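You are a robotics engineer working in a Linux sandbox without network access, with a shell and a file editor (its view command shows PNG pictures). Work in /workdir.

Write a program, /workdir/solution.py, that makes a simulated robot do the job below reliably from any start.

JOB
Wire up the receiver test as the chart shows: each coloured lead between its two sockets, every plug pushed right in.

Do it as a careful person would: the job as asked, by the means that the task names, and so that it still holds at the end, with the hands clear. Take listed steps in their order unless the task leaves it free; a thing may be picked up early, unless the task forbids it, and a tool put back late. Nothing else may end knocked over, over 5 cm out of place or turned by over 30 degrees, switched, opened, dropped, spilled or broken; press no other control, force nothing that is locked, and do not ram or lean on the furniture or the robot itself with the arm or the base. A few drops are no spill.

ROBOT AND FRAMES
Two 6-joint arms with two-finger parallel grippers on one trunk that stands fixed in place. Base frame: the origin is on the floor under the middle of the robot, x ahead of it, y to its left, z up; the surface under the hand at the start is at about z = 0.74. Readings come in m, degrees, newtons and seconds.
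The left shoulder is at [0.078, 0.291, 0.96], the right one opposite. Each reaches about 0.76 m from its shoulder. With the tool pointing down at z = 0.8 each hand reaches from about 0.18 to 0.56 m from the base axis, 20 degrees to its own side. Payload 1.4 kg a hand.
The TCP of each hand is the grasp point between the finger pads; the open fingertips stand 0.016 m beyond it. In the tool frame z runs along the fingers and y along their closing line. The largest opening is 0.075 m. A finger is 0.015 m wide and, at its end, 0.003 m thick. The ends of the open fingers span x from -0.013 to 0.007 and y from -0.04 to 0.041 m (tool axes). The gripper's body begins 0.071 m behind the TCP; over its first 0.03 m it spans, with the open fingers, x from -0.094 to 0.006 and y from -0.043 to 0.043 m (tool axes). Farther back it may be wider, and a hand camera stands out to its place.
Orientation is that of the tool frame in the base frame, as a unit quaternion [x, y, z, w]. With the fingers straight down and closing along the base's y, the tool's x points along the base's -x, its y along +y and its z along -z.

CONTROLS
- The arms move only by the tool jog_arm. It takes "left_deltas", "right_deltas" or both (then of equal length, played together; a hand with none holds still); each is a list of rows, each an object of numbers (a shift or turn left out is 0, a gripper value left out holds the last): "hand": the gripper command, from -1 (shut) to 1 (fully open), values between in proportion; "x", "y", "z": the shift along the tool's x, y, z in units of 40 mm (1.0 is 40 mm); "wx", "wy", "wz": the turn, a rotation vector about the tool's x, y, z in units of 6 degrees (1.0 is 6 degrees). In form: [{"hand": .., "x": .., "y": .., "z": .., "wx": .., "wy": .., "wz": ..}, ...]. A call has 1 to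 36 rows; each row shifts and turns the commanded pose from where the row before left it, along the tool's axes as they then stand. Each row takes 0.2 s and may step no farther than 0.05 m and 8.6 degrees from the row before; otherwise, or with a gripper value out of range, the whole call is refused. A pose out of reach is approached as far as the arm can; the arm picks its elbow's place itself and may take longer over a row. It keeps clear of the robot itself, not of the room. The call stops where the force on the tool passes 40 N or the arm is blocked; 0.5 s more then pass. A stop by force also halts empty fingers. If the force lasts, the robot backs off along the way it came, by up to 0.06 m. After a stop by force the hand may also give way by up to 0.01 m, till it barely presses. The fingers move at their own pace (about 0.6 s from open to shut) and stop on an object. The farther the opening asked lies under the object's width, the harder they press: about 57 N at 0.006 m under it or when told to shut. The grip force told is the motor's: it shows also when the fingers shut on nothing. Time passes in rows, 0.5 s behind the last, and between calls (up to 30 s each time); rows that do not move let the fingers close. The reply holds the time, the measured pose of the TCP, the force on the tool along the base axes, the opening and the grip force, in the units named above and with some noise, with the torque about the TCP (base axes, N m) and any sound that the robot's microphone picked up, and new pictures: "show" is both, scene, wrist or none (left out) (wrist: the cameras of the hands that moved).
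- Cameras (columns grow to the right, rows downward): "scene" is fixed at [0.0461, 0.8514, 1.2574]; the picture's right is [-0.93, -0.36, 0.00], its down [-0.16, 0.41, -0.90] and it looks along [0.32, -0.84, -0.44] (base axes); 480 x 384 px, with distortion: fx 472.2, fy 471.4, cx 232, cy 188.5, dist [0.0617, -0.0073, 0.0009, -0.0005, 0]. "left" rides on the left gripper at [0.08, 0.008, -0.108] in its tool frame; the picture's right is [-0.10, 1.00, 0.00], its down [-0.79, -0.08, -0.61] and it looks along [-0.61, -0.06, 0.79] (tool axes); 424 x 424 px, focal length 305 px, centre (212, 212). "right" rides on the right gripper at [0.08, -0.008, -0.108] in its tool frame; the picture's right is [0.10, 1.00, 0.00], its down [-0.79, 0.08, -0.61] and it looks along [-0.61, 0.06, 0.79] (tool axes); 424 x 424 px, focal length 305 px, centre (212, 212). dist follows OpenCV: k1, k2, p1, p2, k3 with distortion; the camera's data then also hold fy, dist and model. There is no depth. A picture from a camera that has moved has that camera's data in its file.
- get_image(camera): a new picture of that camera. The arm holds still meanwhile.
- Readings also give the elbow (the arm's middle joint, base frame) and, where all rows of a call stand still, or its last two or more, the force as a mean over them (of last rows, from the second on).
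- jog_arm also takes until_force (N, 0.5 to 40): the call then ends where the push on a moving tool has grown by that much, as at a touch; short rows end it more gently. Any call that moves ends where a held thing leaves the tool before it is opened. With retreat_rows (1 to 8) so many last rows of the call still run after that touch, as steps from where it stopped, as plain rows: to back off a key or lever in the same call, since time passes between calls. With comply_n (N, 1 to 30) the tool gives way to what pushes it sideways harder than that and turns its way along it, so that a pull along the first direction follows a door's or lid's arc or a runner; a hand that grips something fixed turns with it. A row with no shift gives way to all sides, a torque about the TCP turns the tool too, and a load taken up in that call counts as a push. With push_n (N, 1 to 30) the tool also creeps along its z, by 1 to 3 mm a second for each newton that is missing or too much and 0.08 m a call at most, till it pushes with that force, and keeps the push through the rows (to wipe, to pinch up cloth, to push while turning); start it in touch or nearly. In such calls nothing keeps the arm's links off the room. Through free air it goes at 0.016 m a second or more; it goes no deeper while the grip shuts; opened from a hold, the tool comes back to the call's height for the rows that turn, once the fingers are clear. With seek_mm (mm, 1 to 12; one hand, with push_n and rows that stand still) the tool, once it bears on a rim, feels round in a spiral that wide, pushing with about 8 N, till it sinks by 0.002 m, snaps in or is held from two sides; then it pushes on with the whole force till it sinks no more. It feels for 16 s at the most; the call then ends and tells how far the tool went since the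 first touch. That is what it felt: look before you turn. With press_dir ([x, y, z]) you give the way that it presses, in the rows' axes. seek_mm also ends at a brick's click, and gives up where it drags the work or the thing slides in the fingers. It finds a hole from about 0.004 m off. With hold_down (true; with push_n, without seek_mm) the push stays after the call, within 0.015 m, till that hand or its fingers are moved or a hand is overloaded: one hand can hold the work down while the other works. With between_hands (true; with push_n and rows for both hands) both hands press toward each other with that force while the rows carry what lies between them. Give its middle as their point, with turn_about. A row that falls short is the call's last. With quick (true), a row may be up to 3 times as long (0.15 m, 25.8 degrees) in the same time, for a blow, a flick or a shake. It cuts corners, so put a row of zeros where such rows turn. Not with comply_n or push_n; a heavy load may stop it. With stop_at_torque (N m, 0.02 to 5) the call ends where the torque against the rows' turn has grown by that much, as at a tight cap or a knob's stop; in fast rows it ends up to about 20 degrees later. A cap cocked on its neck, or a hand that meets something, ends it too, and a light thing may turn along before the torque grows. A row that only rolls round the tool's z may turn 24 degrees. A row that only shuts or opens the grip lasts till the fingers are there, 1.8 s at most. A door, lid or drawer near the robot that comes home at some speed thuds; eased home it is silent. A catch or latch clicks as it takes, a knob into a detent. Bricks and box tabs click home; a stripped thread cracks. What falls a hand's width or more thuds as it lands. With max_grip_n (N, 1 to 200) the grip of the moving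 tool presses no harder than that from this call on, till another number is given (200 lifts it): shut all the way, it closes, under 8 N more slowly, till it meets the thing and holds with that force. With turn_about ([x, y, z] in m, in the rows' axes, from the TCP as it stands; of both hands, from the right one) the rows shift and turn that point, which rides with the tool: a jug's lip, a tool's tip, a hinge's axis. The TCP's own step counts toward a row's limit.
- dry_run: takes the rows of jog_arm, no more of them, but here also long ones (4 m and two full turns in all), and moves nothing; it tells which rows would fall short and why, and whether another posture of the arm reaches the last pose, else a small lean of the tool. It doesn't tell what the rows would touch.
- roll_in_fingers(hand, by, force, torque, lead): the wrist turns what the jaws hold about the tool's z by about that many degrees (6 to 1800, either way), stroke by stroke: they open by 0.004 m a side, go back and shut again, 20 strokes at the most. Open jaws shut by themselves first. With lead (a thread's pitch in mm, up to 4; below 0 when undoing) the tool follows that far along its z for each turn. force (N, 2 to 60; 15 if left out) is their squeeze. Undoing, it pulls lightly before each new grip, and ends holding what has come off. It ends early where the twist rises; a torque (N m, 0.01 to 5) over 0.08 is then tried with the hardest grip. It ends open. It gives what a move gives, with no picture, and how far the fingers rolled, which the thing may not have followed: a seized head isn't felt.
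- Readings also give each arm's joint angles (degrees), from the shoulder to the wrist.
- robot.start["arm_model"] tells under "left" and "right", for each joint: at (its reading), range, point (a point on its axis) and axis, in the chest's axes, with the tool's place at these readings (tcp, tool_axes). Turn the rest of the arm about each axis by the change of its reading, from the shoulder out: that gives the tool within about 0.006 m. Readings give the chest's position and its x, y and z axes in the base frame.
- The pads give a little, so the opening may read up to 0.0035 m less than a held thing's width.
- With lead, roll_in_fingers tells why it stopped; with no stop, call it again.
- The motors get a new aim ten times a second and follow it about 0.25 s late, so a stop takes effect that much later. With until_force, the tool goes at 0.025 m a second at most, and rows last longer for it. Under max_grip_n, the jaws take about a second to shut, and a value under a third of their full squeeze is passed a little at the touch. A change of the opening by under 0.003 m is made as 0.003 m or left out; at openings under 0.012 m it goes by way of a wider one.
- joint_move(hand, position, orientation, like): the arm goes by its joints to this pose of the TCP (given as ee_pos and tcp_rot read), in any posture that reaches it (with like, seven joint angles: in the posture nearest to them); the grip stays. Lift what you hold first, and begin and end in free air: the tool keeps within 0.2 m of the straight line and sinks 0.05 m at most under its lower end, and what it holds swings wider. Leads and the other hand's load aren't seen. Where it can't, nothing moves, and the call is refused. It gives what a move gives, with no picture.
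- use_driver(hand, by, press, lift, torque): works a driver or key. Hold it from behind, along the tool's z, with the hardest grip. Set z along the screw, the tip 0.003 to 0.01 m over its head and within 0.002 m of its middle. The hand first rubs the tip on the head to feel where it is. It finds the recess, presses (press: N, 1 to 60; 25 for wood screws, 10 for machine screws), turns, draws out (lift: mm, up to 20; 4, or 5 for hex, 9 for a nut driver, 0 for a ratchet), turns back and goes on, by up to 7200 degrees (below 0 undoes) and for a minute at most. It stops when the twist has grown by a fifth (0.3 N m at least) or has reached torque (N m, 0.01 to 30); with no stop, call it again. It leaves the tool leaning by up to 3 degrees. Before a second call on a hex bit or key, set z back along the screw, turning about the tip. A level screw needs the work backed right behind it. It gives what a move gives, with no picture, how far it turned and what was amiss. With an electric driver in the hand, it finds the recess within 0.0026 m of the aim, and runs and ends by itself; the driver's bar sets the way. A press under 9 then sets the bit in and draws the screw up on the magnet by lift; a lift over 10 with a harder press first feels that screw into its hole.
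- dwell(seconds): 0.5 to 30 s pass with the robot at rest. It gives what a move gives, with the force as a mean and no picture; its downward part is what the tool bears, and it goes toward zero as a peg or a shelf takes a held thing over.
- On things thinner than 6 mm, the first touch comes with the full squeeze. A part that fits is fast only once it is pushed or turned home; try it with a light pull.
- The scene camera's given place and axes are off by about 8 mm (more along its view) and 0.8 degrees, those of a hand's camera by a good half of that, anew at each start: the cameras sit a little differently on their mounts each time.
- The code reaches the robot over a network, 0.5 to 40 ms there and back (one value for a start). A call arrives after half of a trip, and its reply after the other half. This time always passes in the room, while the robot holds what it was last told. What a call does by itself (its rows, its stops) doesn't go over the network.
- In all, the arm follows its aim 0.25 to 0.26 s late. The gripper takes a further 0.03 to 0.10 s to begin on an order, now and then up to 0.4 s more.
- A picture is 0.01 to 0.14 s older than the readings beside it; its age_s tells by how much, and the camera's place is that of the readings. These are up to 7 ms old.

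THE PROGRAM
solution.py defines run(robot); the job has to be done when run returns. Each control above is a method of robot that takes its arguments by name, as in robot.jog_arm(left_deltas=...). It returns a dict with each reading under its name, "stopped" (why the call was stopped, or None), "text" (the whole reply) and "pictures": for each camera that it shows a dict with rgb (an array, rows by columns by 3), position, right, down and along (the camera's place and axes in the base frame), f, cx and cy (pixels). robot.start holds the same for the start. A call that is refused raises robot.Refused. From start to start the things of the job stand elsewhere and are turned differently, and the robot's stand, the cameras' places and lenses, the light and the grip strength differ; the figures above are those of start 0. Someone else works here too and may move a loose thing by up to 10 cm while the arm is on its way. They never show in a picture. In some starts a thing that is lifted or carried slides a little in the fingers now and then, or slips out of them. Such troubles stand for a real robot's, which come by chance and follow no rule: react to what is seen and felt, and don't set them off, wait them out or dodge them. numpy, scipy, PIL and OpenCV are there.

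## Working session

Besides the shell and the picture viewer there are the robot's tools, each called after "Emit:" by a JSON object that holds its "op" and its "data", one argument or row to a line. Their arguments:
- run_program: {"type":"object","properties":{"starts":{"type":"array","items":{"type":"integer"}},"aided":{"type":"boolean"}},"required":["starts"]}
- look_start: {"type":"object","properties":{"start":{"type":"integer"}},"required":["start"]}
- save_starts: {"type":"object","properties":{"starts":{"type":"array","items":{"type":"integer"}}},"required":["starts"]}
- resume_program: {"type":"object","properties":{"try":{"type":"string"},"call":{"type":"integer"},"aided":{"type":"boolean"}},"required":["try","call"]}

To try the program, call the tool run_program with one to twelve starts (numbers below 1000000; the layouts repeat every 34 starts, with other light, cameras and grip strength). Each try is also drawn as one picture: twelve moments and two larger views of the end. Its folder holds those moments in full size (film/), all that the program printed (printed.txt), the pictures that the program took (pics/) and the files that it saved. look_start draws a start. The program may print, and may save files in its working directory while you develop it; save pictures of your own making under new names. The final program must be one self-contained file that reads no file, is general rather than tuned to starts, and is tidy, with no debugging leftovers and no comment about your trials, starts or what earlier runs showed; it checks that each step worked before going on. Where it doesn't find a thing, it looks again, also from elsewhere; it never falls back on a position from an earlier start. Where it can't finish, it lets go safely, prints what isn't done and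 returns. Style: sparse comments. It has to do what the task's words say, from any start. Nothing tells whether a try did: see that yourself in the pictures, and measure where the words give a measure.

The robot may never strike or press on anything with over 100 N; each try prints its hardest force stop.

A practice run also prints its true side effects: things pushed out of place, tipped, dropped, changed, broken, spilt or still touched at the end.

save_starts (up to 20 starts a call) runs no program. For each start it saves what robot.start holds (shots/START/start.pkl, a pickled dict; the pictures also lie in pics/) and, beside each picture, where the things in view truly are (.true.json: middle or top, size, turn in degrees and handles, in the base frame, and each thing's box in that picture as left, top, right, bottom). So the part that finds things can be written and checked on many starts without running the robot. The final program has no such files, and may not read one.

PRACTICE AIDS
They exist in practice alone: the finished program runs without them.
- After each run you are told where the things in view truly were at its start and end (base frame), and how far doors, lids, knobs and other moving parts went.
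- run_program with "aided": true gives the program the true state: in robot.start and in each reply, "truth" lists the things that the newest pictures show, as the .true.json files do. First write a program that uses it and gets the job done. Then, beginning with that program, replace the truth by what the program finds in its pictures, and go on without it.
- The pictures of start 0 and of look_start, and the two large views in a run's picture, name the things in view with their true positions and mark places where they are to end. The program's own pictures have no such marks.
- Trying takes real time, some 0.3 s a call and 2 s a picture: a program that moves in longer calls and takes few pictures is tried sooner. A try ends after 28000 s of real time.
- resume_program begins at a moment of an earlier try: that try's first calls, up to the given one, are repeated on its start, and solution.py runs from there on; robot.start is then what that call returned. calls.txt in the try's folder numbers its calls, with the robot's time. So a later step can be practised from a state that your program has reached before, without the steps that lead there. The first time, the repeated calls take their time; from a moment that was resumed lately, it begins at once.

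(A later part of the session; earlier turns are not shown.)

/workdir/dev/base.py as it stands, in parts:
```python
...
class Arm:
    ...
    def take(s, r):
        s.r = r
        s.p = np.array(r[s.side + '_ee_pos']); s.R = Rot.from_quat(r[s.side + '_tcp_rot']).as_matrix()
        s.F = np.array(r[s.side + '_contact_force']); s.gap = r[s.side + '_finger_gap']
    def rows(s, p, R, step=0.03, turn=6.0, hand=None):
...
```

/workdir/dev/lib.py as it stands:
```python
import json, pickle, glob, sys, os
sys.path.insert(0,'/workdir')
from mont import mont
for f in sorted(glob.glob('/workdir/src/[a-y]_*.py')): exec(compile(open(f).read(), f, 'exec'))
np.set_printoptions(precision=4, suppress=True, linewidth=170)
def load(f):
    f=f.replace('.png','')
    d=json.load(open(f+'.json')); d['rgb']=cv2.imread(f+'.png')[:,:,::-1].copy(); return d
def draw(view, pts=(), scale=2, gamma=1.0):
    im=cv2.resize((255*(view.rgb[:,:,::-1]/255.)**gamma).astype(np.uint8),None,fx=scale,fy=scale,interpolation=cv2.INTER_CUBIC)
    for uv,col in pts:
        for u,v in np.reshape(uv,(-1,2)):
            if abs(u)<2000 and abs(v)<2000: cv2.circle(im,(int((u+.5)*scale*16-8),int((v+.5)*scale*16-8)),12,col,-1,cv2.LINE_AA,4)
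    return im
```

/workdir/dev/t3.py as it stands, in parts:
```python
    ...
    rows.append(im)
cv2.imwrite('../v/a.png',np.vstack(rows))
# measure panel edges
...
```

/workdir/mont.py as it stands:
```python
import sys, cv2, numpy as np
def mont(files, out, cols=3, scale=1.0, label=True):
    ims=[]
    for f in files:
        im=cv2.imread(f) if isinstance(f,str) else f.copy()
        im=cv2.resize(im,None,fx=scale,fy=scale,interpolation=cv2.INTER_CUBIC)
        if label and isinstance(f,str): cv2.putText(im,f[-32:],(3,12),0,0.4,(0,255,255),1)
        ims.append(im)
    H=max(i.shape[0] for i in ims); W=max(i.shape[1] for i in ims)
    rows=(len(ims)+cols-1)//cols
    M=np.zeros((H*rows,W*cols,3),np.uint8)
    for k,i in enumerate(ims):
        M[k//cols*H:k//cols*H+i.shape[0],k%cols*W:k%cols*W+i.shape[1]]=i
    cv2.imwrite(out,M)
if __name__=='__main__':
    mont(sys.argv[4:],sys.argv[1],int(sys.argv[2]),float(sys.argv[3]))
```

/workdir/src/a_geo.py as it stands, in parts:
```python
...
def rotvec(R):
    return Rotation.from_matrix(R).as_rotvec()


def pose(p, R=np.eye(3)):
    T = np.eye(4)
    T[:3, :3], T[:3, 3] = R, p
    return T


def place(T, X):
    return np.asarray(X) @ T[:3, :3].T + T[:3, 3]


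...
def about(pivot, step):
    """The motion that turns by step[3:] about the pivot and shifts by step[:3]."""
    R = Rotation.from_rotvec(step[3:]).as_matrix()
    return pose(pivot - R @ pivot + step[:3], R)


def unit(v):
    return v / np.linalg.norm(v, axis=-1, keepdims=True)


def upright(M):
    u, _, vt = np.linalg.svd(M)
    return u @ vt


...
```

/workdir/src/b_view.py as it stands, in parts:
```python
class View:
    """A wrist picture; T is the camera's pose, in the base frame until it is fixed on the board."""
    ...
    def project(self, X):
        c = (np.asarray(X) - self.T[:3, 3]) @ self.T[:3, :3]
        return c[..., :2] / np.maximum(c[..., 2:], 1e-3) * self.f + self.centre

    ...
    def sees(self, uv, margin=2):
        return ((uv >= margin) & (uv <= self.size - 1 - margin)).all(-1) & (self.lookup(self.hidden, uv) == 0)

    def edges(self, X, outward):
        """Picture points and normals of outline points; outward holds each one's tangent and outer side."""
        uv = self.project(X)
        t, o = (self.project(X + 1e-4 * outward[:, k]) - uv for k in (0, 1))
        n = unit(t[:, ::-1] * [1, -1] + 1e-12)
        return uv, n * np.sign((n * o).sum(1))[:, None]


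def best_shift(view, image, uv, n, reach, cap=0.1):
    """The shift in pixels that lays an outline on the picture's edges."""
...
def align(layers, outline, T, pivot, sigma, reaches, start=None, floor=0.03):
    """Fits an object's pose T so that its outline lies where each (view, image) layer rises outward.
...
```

```bash
cd /workdir/dev; cat > t6.py <<'E'
exec(open('lib.py').read())
def tool(r,side): return pose(r[side+'_ee_pos'],Rotation.from_quat(r[side+'_tcp_rot']).as_matrix())
cams=[]
for f in sorted(glob.glob('../runs/016_start*/data.pkl')):
    D=pickle.load(open(f,'rb'))
    for side in ('left','right'):
        os_=[o for o in D['out'] if o['side']==side]
        Ms=[inv(tool(o['r'],side))@View(o['pic']).T for o in os_]; M=np.mean(Ms,0); M[:3,:3]=upright(M[:3,:3])
        cams.append(dict(name=f[8:20]+side,M=M,views=[(View(o['pic']),o['r'][side+'_finger_gap']) for o in os_]))
FINGER=np.array([[-.031,0,-.030],[-.0042,0,.0105],[.003,0,.016],[.0065,0,.016],[.0065,.002,.016],[.006,.007,-.009],[.004,.025,-.04]])
def pts(V,gap,ns):
    X=[];O=[];I=[]
    for s in (-1,1):
        P=(V+[0,gap/2,0])*[1,s,1]
        for k,n in enumerate(ns):
            if n==0: continue
            t=(np.arange(n)+1)/(n+1) if n<3 else np.linspace(.06,.94,n)
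            X.append(P[k]+t[:,None]*(P[k+1]-P[k])); d=unit(P[k+1]-P[k])
            O+= [[d,np.cross(d,[-.5,0,.86])*s]]*n; I+=[(s,k,a) for a in t]
    return np.vstack(X),np.array(O),np.array(I)
NS=[16,5,0,2,12,12]
def outl(gap): 
    X,O,_=pts(FINGER,gap,NS)
    return lambda view,T:(place(T,X),O@T[:3,:3].T)
if __name__=='__main__':
  ims=[]
  for c in cams[:6]:
    v,gap=c['views'][1]; v.T=c['M']; img=v.log.mean(-1)
    X,O=outl(gap)(v,np.eye(4)); uv,n=v.edges(X,O)
    s=best_shift(v,img,uv,n,30); 
    st=np.r_[v.T[:3,:2]@s/v.f*.14,0,0,0]
    T,g,n_=align([(v,img)],outl(gap),np.eye(4),np.zeros(3),[.005]*3+[.008]*3,(6,4,3,2),st)
    print(c['name'],s,len(g),n_,T[:3,3]*1000,np.degrees(rotvec(T[:3,:3])))
    uv2=v.project(place(T,X))
    ims.append(draw(v,[(uv2,(0,0,255)),(uv[:3]+5*n[:3],(0,255,0)),(uv[:3],(255,0,0))],2,.6)[300:700])
  mont(ims,'../v/a.png',2)
E
python3 t6.py
```

```text
016_start1/dleft [10 -2] 47 94 [-0.019   4.7642  3.6391] [ 0.0952  0.0481 -0.066 ]
016_start1/dright [8 8] 28 94 [-3.0057  3.7681 -1.1012] [ 0.0319  0.0633 -0.0267]
016_start12/left [ 0 -8] 46 94 [ 4.0298  0.7265 -0.8667] [ 0.2154  0.0891 -0.1149]
016_start12/right [-6 -6] 35 94 [ 2.0776 -2.5188  1.0631] [-0.1571  0.1271  0.1486]
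016_start14/left [ 12 -14] 32 94 [2.9749 5.7222 6.6567] [ 0.1881  0.0888 -0.1533]
016_start14/right [ 6 -8] 38 94 [2.4204 2.0143 5.0621] [0.0168 0.1116 0.0031]
```

View /workdir/v/a.png

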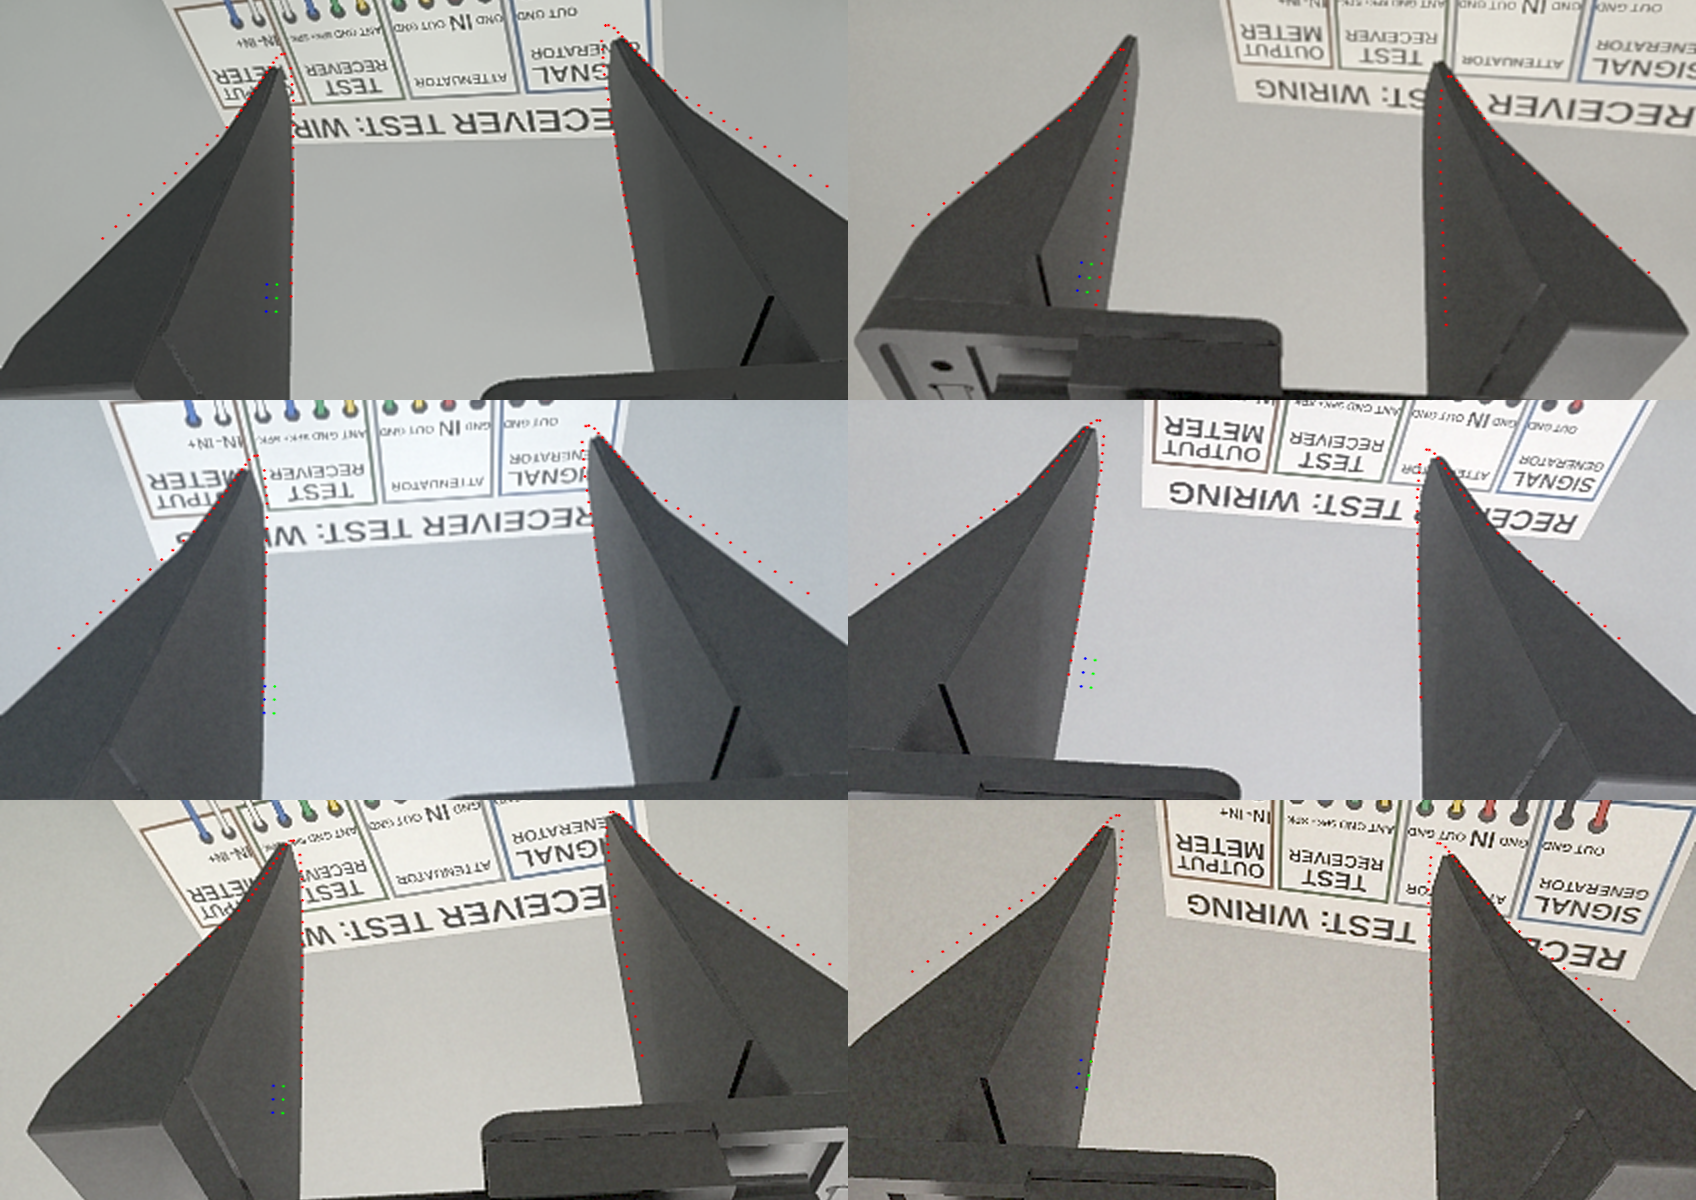

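```bash
cd /workdir/dev; cat > t7.py <<'E'
exec(open('t6.py').read().split("if __name__")[0])
from scipy.optimize import least_squares
from scipy.sparse import lil_matrix
V=np.array([[-.031,0,-.030],[-.0062,0,.0075],[.002,0,.0145],[.0055,0,.015],[.0055,.002,.015],[.005,.0065,-.009],[.004,.021,-.04]])
V0=V.copy()
free=np.array([[1,0,0],[1,0,1],[1,0,1],[1,0,1],[1,1,1],[1,1,1],[1,1,0]],bool)
NS=[16,5,2,2,12,12]
C=np.zeros((len(cams),6))
for i,c in enumerate(cams):
    for v,g in c['views']: v.T=c['M']; v.img=v.log.mean(-1)
    v,gap=c['views'][1]; X,O,_=pts(V,gap,NS); uv,n=v.edges(X,O); s=best_shift(v,v.img,uv,n,30)
    C[i,:3]=v.T[:3,:2]@s/v.f*.14
offs=None
for it,reach in enumerate([9,7,5,4,3,2,2,1.5]):
    obs=[]
    for i,c in enumerate(cams):
        T=about(c['M'][:3,3],C[i])
        for k,(v,gap) in enumerate(c['views']):
            if it<3 and k!=1: continue
            X,O,I=pts(V,gap,NS); uv,n=v.edges(place(T,X),O@T[:3,:3].T)
            offsets=np.arange(-reach-.5,reach+.51,.25); at=uv[:,None]+n[:,None]*offsets[:,None]
            rise=4*np.gradient(map_coordinates(v.img,[at[...,1],at[...,0]],order=3,mode='nearest'),axis=1)
            pk=rise.argmax(1); good=(pk>0)&(pk<len(offsets)-1)&(rise.max(1)>.1)&v.sees(uv,5)
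            obs.append((i,v,gap,good,(uv+n*offsets[pk][:,None])[good],n[good],I[good]))
    def res(p):
        W=V.copy(); W[free]=p[:free.sum()]/1000; Cc=p[free.sum():].reshape(-1,6)/1000; out=[]; cache={}
        for i,v,gap,good,tg,n,I in obs:
            k=I[:,1].astype(int); X=(W[k]+I[:,2:]*(W[k+1]-W[k])+[0,gap/2,0]); X[:,1]*=I[:,0]
            if i not in cache: cache[i]=about(cams[i]['M'][:3,3],Cc[i])
            e=((tg-v.project(place(cache[i],X)))*n).sum(1); s=reach/4
            out.append(np.sign(e)*s*np.sqrt(np.log1p((e/s)**2))/0.4)
        return np.r_[np.concatenate(out),(Cc/([.003]*3+[.006]*3)).ravel(),(W-V0)[free]/.004]
    p0=np.r_[V[free],C.ravel()]*1000; nf=free.sum()
    S=lil_matrix((len(res(p0)),len(p0)),dtype=int); r0=0
    for i,v,gap,good,tg,n,I in obs: S[r0:r0+len(n),:nf]=1; S[r0:r0+len(n),nf+6*i:nf+6*i+6]=1; r0+=len(n)
    for j in range(C.size): S[r0+j,nf+j]=1
    for j in range(nf): S[r0+C.size+j,j]=1
    p=p0
    from scipy.optimize._numdiff import approx_derivative, group_columns
    grp=group_columns(S)
    for _ in range(5):
        J=approx_derivative(res,p,method='2-point',abs_step=1e-3,sparsity=(S,grp)); r=res(p)
        p=p-np.linalg.solve((J.T@J).toarray()+1e-2*np.eye(len(p)),J.T@r)
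    V[free]=p[:nf]/1000; C=p[nf:].reshape(-1,6)/1000
    print(reach,r0,np.sqrt(np.mean(res(p)[:r0]**2))*.4)
print(V*1000); print(np.c_[C[:,:3]*1000,np.degrees(C[:,3:])].round(2)); print(C.mean(0)*1000,C.std(0)*1000)
e=res(p)[:r0]*.4; I=np.vstack([np.c_[o[6],np.full(len(o[6]),o[2]>.05)] for o in obs])
for s in (-1,1):
  for k in range(6):
    for g in (0,1):
      m=(I[:,0]==s)&(I[:,1]==k)&(I[:,3]==g); print(s,k,g,np.array([np.median(e[m&(I[:,2]==a)]) for a in np.unique(I[m,2])]).round(1))
pickle.dump((V,C,[c['name'] for c in cams],[c['M'] for c in cams]),open('fing.pkl','wb'))
ims=[]
for i in (0,1,4,7):
  for k in (1,3):
    v,gap=cams[i]['views'][k]; X,O,_=pts(V,gap,NS); ims.append(draw(v,[(v.project(place(about(cams[i]['M'][:3,3],C[i]),X)),(0,0,255))],2,.6)[300:620])
mont(ims,'../v/a.png',2)
E
time python3 t7.py
```

```text
9 2288 0.7183233244932432
7 2346 0.37827651429139186
5 2350 0.3262172047465162
4 11215 0.7085832059041217
3 11109 0.4685610341205078
2 10839 0.3372995592367534
2 10831 0.3341279372605522
1.5 10523 0.2692611601625731
[[-37.0817   0.     -30.    ]
 [ -9.4616   0.       9.8959]
 [ -1.8028   0.      15.7184]
 [  6.7379   0.      15.1579]
 [  6.6915   2.5831  16.8609]
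 [  6.6465   7.5543 -10.8389]
 [  6.813   19.6143 -40.    ]]
[[ 0.96  5.3  -3.64  0.12 -0.18  0.12]
 [-7.16  4.48 10.11  0.13  0.35  0.01]
 [ 5.38 -0.98 -7.87 -0.25 -0.21 -0.67]
 [ 4.12 -2.61 -4.65 -0.11 -0.26  0.06]
 [ 3.13  4.7   4.12  0.06  0.17 -0.21]
 [ 3.49  3.25 -2.28  0.59 -0.05  0.01]
 [ 2.24 -1.47 -3.42  0.15 -0.67 -0.35]
 [-0.42  1.89  3.65 -0.13 -0.33 -0.  ]
 [ 3.93  6.65 -2.24 -0.2   0.28 -0.07]
 [ 0.64 -0.56  2.54  0.    0.04  0.05]
 [-3.63 -2.13  0.92 -0.19 -0.27  0.31]
 [-5.87 -1.01  5.29  0.06  0.48  0.17]
 [ 2.16  2.41 -3.88 -0.09  0.3  -0.33]
 [-1.59  1.57  0.28  0.55  0.44 -0.42]
 [-3.98 -0.2   0.12 -0.37 -0.6  -0.1 ]
 [ 3.08 -0.88 -7.54 -0.05  0.15 -0.05]
 [-6.63  4.36 -0.34  0.25  0.21 -0.07]
 [ 1.71  0.32  2.84 -0.04  0.33  0.3 ]
 [ 9.42 -2.53  1.3  -0.26  0.2  -0.08]
 [ 0.96  2.16 -1.2  -0.56 -0.42  0.46]
 [ 0.19 -1.51  9.75  0.48  0.51 -0.14]
 [-3.14  5.26  2.35  0.31 -0.4  -0.26]
 [ 5.61  2.19  1.31 -0.06 -0.77  0.11]
 [ 3.14  4.01 -1.39 -0.05 -0.12  0.15]]
[ 0.739   1.4453  0.2566  0.2559 -0.5968 -0.7248] [4.0617 2.7731 4.4372 4.7856 6.4663 4.2907]
-1 0 0 [-0.5 -0.6 -0.6 -0.6 -0.6 -0.6 -0.6 -0.6 -0.5 -0.4 -0.4 -0.2 -0.1 -0.2 -0.  -0.2]
-1 0 1 [-0.3 -0.3 -0.3 -0.3 -0.3 -0.2 -0.1 -0.  -0.   0.2  0.2  0.4  0.2  0.2 -0.  -0.2]
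-1 1 0 [-0.1 -0.2 -0.2 -0.  -0.3]
-1 1 1 [-0.1  0.1  0.3  0.3 -0.2]
-1 2 0 [-0.2 -0.2]
-1 2 1 [0.1 0.2]
-1 3 0 [0.  0.2]
-1 3 1 [-0.2 -0.2]
-1 4 0 [-0.  0.  0.  0.  0.  0.  0.  0.  0.  0.  0.  0.]
-1 4 1 [-0.  0.  0. -0.  0. -0. -0. -0. -0. -0. -0. -0.]
-1 5 0 [-0. -0. -0. -0.  0.  0.  0.  0.  0.  0.  0.  0.]
-1 5 1 [-0. -0. -0. -0. -0. -0. -0. -0. -0. -0.  0. -0.]
1 0 0 [-0.6 -0.6 -0.6 -0.6 -0.6 -0.6 -0.6 -0.5 -0.5 -0.4 -0.2 -0.2 -0.  -0.  -0.2 -0.2]
1 0 1 [-0.1  0.  -0.1 -0.1 -0.1 -0.   0.2  0.2  0.2  0.2  0.2  0.2  0.2  0.2 -0.  -0.2]
1 1 0 [-0.1 -0.2  0.  -0.  -0.3]
1 1 1 [-0.2 -0.   0.3  0.2 -0.3]
1 2 0 [-0.2 -0.2]
1 2 1 [-0.1  0.1]
1 3 0 [0. 0.]
1 3 1 [-0.2 -0.2]
1 4 0 [-0.  0.  0. -0. -0.  0.  0.  0. -0. -0. -0.  0.]
1 4 1 [-0. -0.  0.  0. -0. -0.  0. -0. -0. -0. -0.  0.]
1 5 0 [-0.  0.  0.  0.  0.  0. -0. -0.  0.  0.  0.  0.]
1 5 1 [-0. -0.  0.  0. -0. -0. -0. -0. -0. -0. -0.  0.]
real	0m8.912s
user	0m8.408s
sys	0m0.533s
```

View /workdir/v/a.png

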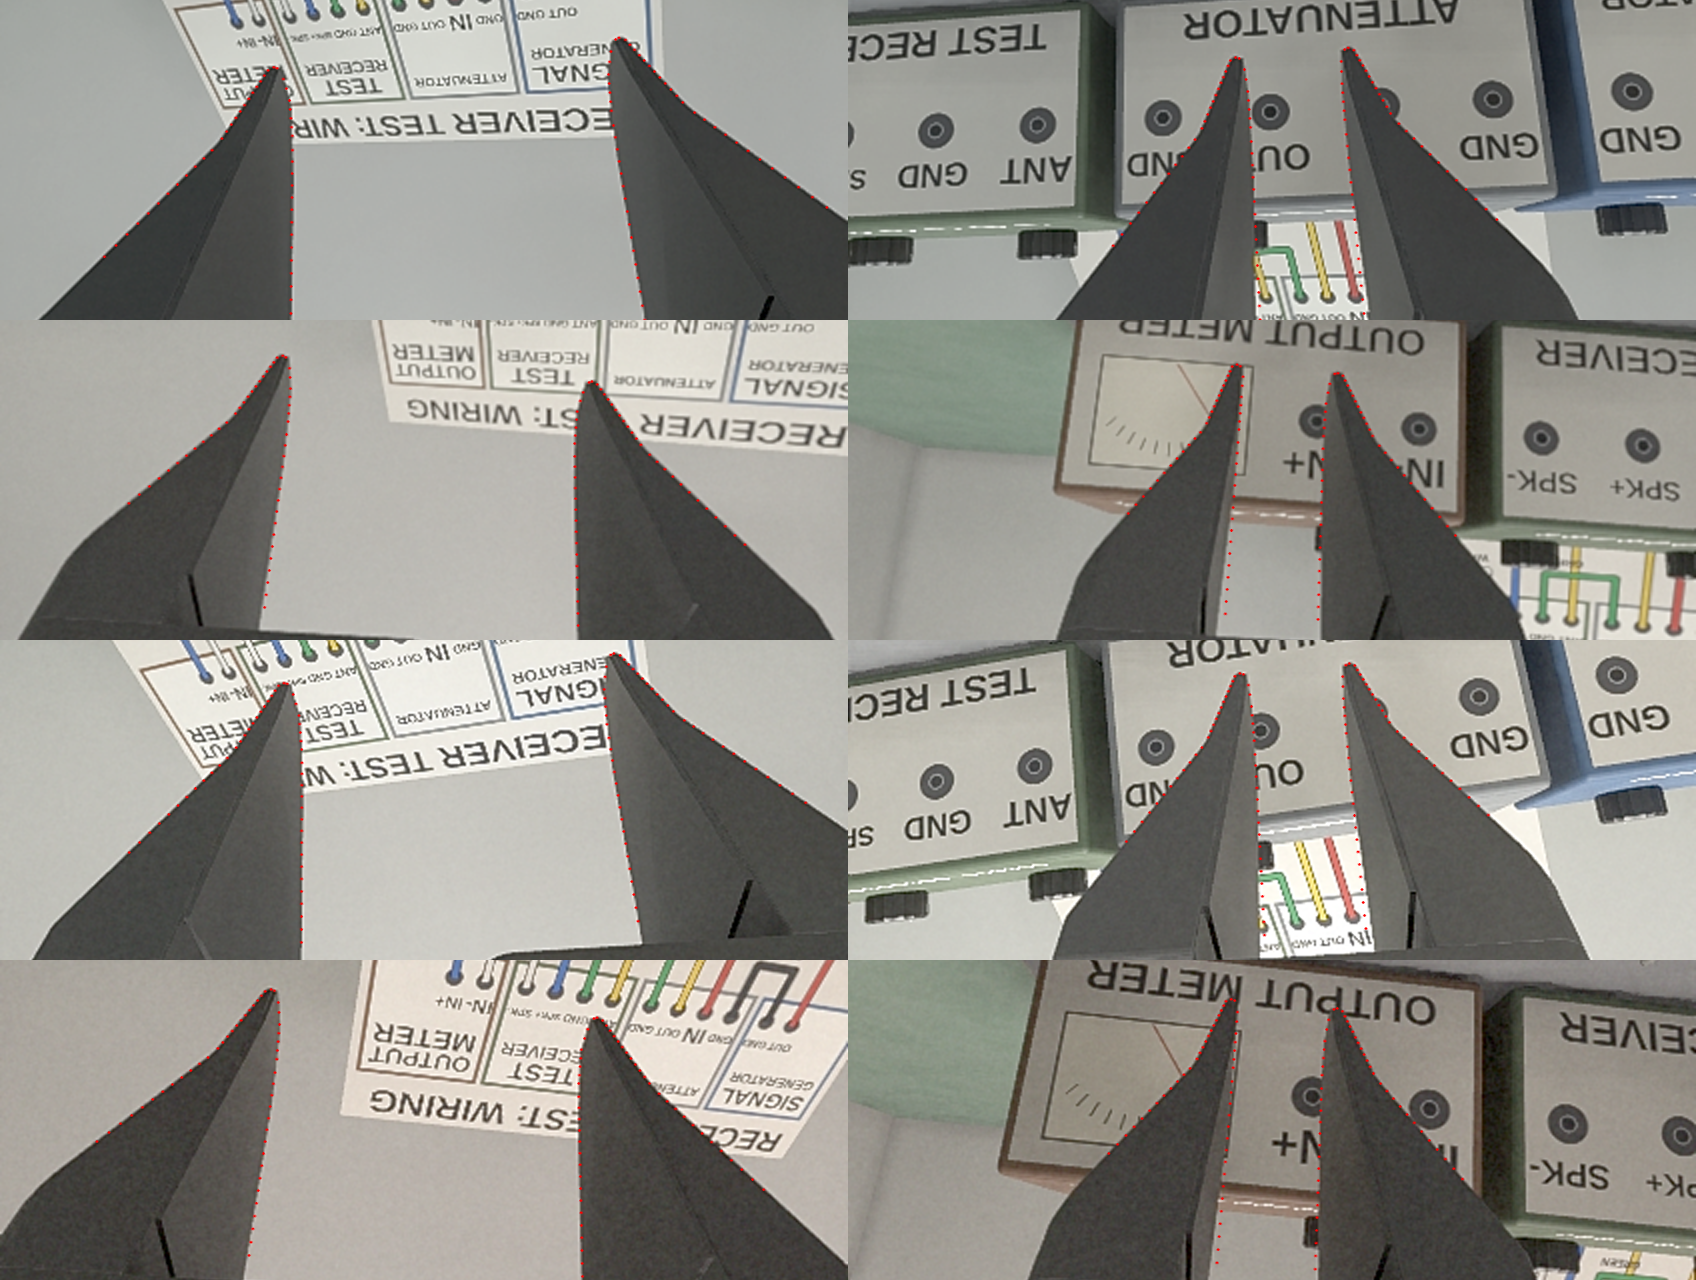

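```bash
cd /workdir/dev; sed -i 's/^V=np.array.*/V=np.array([[-.036,0.001,-.030],[-.020,0.0005,-.004],[-.0095,0,.0099],[-.0018,0,.0157],[.0067,0,.016],[.0067,.0025,.016],[.0066,.0075,-.0108],[.0068,.0196,-.04]])/; s/^free=np.array.*/free=np.array([[1,1,0],[1,1,1],[1,1,1],[1,0,1],[1,0,0],[1,1,0],[1,1,1],[1,1,0]],bool)/; s/^NS=.*/NS=[9,6,5,3,2,12,12]/; s/for k in range(6):/for k in range(7):/' t7.py; time python3 t7.py
```

```text
9 2314 0.6993631175128245
7 2344 0.32503303223064317
5 2348 0.27522313699922496
4 11305 0.41965356762479955
3 11205 0.3355318008608581
2 11074 0.2534587967954275
2 11086 0.2540667335380051
1.5 11030 0.21783585062458166
[[-45.9246   2.1653 -30.    ]
 [-16.5413   0.1107   1.7928]
 [ -4.5667   0.1168  15.2826]
 [ -3.752    0.      15.1454]
 [  6.3992   0.      16.    ]
 [  6.8077   2.5909  16.    ]
 [  6.3776   7.5845 -10.5714]
 [  6.6806  19.6135 -40.    ]]
[[ 1.1   5.36 -3.65  0.13 -0.19  0.16]
 [-6.98  4.18 10.05  0.07  0.33 -0.11]
 [ 5.53 -0.68 -7.91 -0.17 -0.22 -0.55]
 [ 4.25 -2.79 -4.68 -0.14 -0.27 -0.02]
 [ 3.23  4.69  4.07  0.07  0.2  -0.21]
 [ 3.57  3.07 -2.28  0.55 -0.04 -0.07]
 [ 2.46 -1.23 -3.57  0.19 -0.69 -0.24]
 [-0.33  1.58  3.65 -0.2  -0.32 -0.13]
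 [ 3.98  6.69 -2.23 -0.2   0.32 -0.06]
 [ 0.64 -0.91  2.6  -0.08  0.08 -0.1 ]
 [-3.46 -1.78  0.74 -0.12 -0.27  0.45]
 [-5.76 -1.23  5.34  0.    0.47  0.09]
 [ 2.22  2.6  -3.84 -0.04  0.32 -0.25]
 [-1.49  1.21  0.18  0.49  0.46 -0.59]
 [-3.8   0.06 -0.04 -0.32 -0.61  0.01]
 [ 3.31 -1.16 -7.75 -0.1   0.13 -0.16]
 [-6.6   4.53 -0.4   0.28  0.26 -0.  ]
 [ 1.86  0.09  2.74 -0.09  0.34  0.22]
 [ 9.8  -2.22  1.07 -0.2   0.1   0.04]
 [ 1.19  1.89 -1.41 -0.63 -0.44  0.36]
 [ 0.3  -1.23  9.79  0.53  0.51 -0.02]
 [-2.95  4.99  2.29  0.27 -0.42 -0.39]
 [ 5.77  2.46  1.06  0.   -0.75  0.21]
 [ 3.42  3.84 -1.56 -0.08 -0.17  0.08]]
[ 0.8859  1.4172  0.1768  0.1548 -0.6295 -0.9552] [4.0897 2.7223 4.4577 4.7209 6.53   4.2744]
-1 0 0 [ 0.  0.  0.  0.  0.  0. -0.  0.  0.]
-1 0 1 [ 0.  0.  0.  0. -0. -0.  0. -0.  0.]
-1 1 0 [0. 0. 0. 0. 0. 0.]
-1 1 1 [-0.  0.  0.  0.  0.  0.]
-1 2 0 [ 0.1  0.  -0.1 -0.2 -0.2]
-1 2 1 [-0. -0.  0.  0.  0.]
-1 3 0 [-0.2 -0.2 -0.4]
-1 3 1 [ 0.  -0.  -0.4]
-1 4 0 [-0.   0.2]
-1 4 1 [-0.2  0.2]
-1 5 0 [0. 0. 0. 0. 0. 0. 0. 0. 0. 0. 0. 0.]
-1 5 1 [-0.2 -0.2 -0.1 -0.2 -0.  -0.  -0.  -0.  -0.  -0.  -0.  -0. ]
-1 6 0 [0. 0. 0. 0. 0. 0. 0. 0. 0. 0. 0. 0.]
-1 6 1 [-0. -0. -0. -0. -0. -0. -0. -0. -0. -0. -0.  0.]
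1 0 0 [ 0.  0.  0.  0.  0. -0.  0.  0.  0.]
1 0 1 [-0. -0. -0. -0. -0. -0. -0. -0. -0.]
1 1 0 [0. 0. 0. 0. 0. 0.]
1 1 1 [0. 0. 0. 0. 0. 0.]
1 2 0 [0.1 0.1 0.  0.  0. ]
1 2 1 [-0. -0. -0.  0.  0.]
1 3 0 [-0.2 -0.2 -0.4]
1 3 1 [-0.  -0.  -0.4]
1 4 0 [-0.   0.2]
1 4 1 [-0.4  0. ]
1 5 0 [0.  0.1 0.  0.  0.  0.  0.  0.  0.  0.  0.  0. ]
1 5 1 [-0.2 -0.2 -0.  -0.  -0.  -0.  -0.  -0.  -0.  -0.  -0.   0. ]
1 6 0 [ 0.  0.  0.  0.  0.  0. -0. -0.  0.  0.  0.  0.]
1 6 1 [-0.  0.  0.  0.  0. -0.  0.  0.  0.  0.  0.  0.]
real	0m9.396s
user	0m8.980s
sys	0m0.454s
```

```bash
cd /workdir; cat dev/util.py | head -60; python3 - <<'E'
import glob,pickle
from mont import mont
ims=[]
for f in sorted(glob.glob('runs/016_start*/data.pkl')):
    D=pickle.load(open(f,'rb'))
    for o in D['out'][:2]: ims.append(o['pic']['rgb'][:230,:,::-1].copy())
mont(ims,'v/a.png',4,1.0)
E
```

```text
import json, glob, cv2, numpy as np, sys
sys.path.insert(0,'/workdir')
from mont import mont
from scipy.spatial.transform import Rotation as Rot
from scipy.optimize import least_squares
np.set_printoptions(precision=4, suppress=True, linewidth=160)
def load(f):
    f=f.replace('.png','')
    d=json.load(open(f+'.json')); d={k:(np.array(v) if isinstance(v,list) else v) for k,v in d.items()}
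    d['rgb']=cv2.imread(f+'.png')[:,:,::-1].copy(); return d
def cam(d):
    R=np.array([d['right'],d['down'],d['along']]).T
    u,_,vt=np.linalg.svd(R); return d['position'].copy(),u@vt
def proj(d,p,R,X):
    c=(np.asarray(X)-p)@R
    return c[...,:2]/c[...,2:]*d['f']+[d['cx'],d['cy']]
def discs(rgb):
    g=cv2.GaussianBlur(cv2.cvtColor(rgb,cv2.COLOR_RGB2GRAY).astype(np.float32),(0,0),0.7)
    bg=cv2.morphologyEx(g,cv2.MORPH_CLOSE,cv2.getStructuringElement(cv2.MORPH_ELLIPSE,(41,41)))
    m=(g<0.65*bg).astype(np.uint8)
    out=[]
    for c in cv2.findContours(m,cv2.RETR_LIST,cv2.CHAIN_APPROX_NONE)[0]:
        if len(c)<14 or cv2.contourArea(c,True)>0: continue
        (x,y),(a,b),t=cv2.fitEllipse(c)
        A=cv2.contourArea(c)
        if max(a,b)>45 or min(a,b)<5 or min(a,b)/max(a,b)<0.45 or abs(A/(np.pi*a*b/4)-1)>0.06: continue
        k=np.zeros_like(m); cv2.drawContours(k,[c],-1,1,-1)
        if m[k>0].mean()<0.8: continue
        out.append((x,y,a,b))
    return np.array(out).reshape(-1,4)
def gauss_newton(f,x,its=3,c=0.7,eps=1e-6,nprior=0):
    x=np.array(x,float)
    for _ in range(its):
        r=f(x); J=np.array([(f(x+eps*e)-r)/eps for e in np.eye(len(x))]).T
        w=1/(1+(r/c)**2)
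        if nprior: w[-nprior:]=1
        x=x-np.linalg.solve(J.T@(J*w[:,None])+1e-3*np.eye(len(x)),J.T@(w*r))
    return x,f(x)
```

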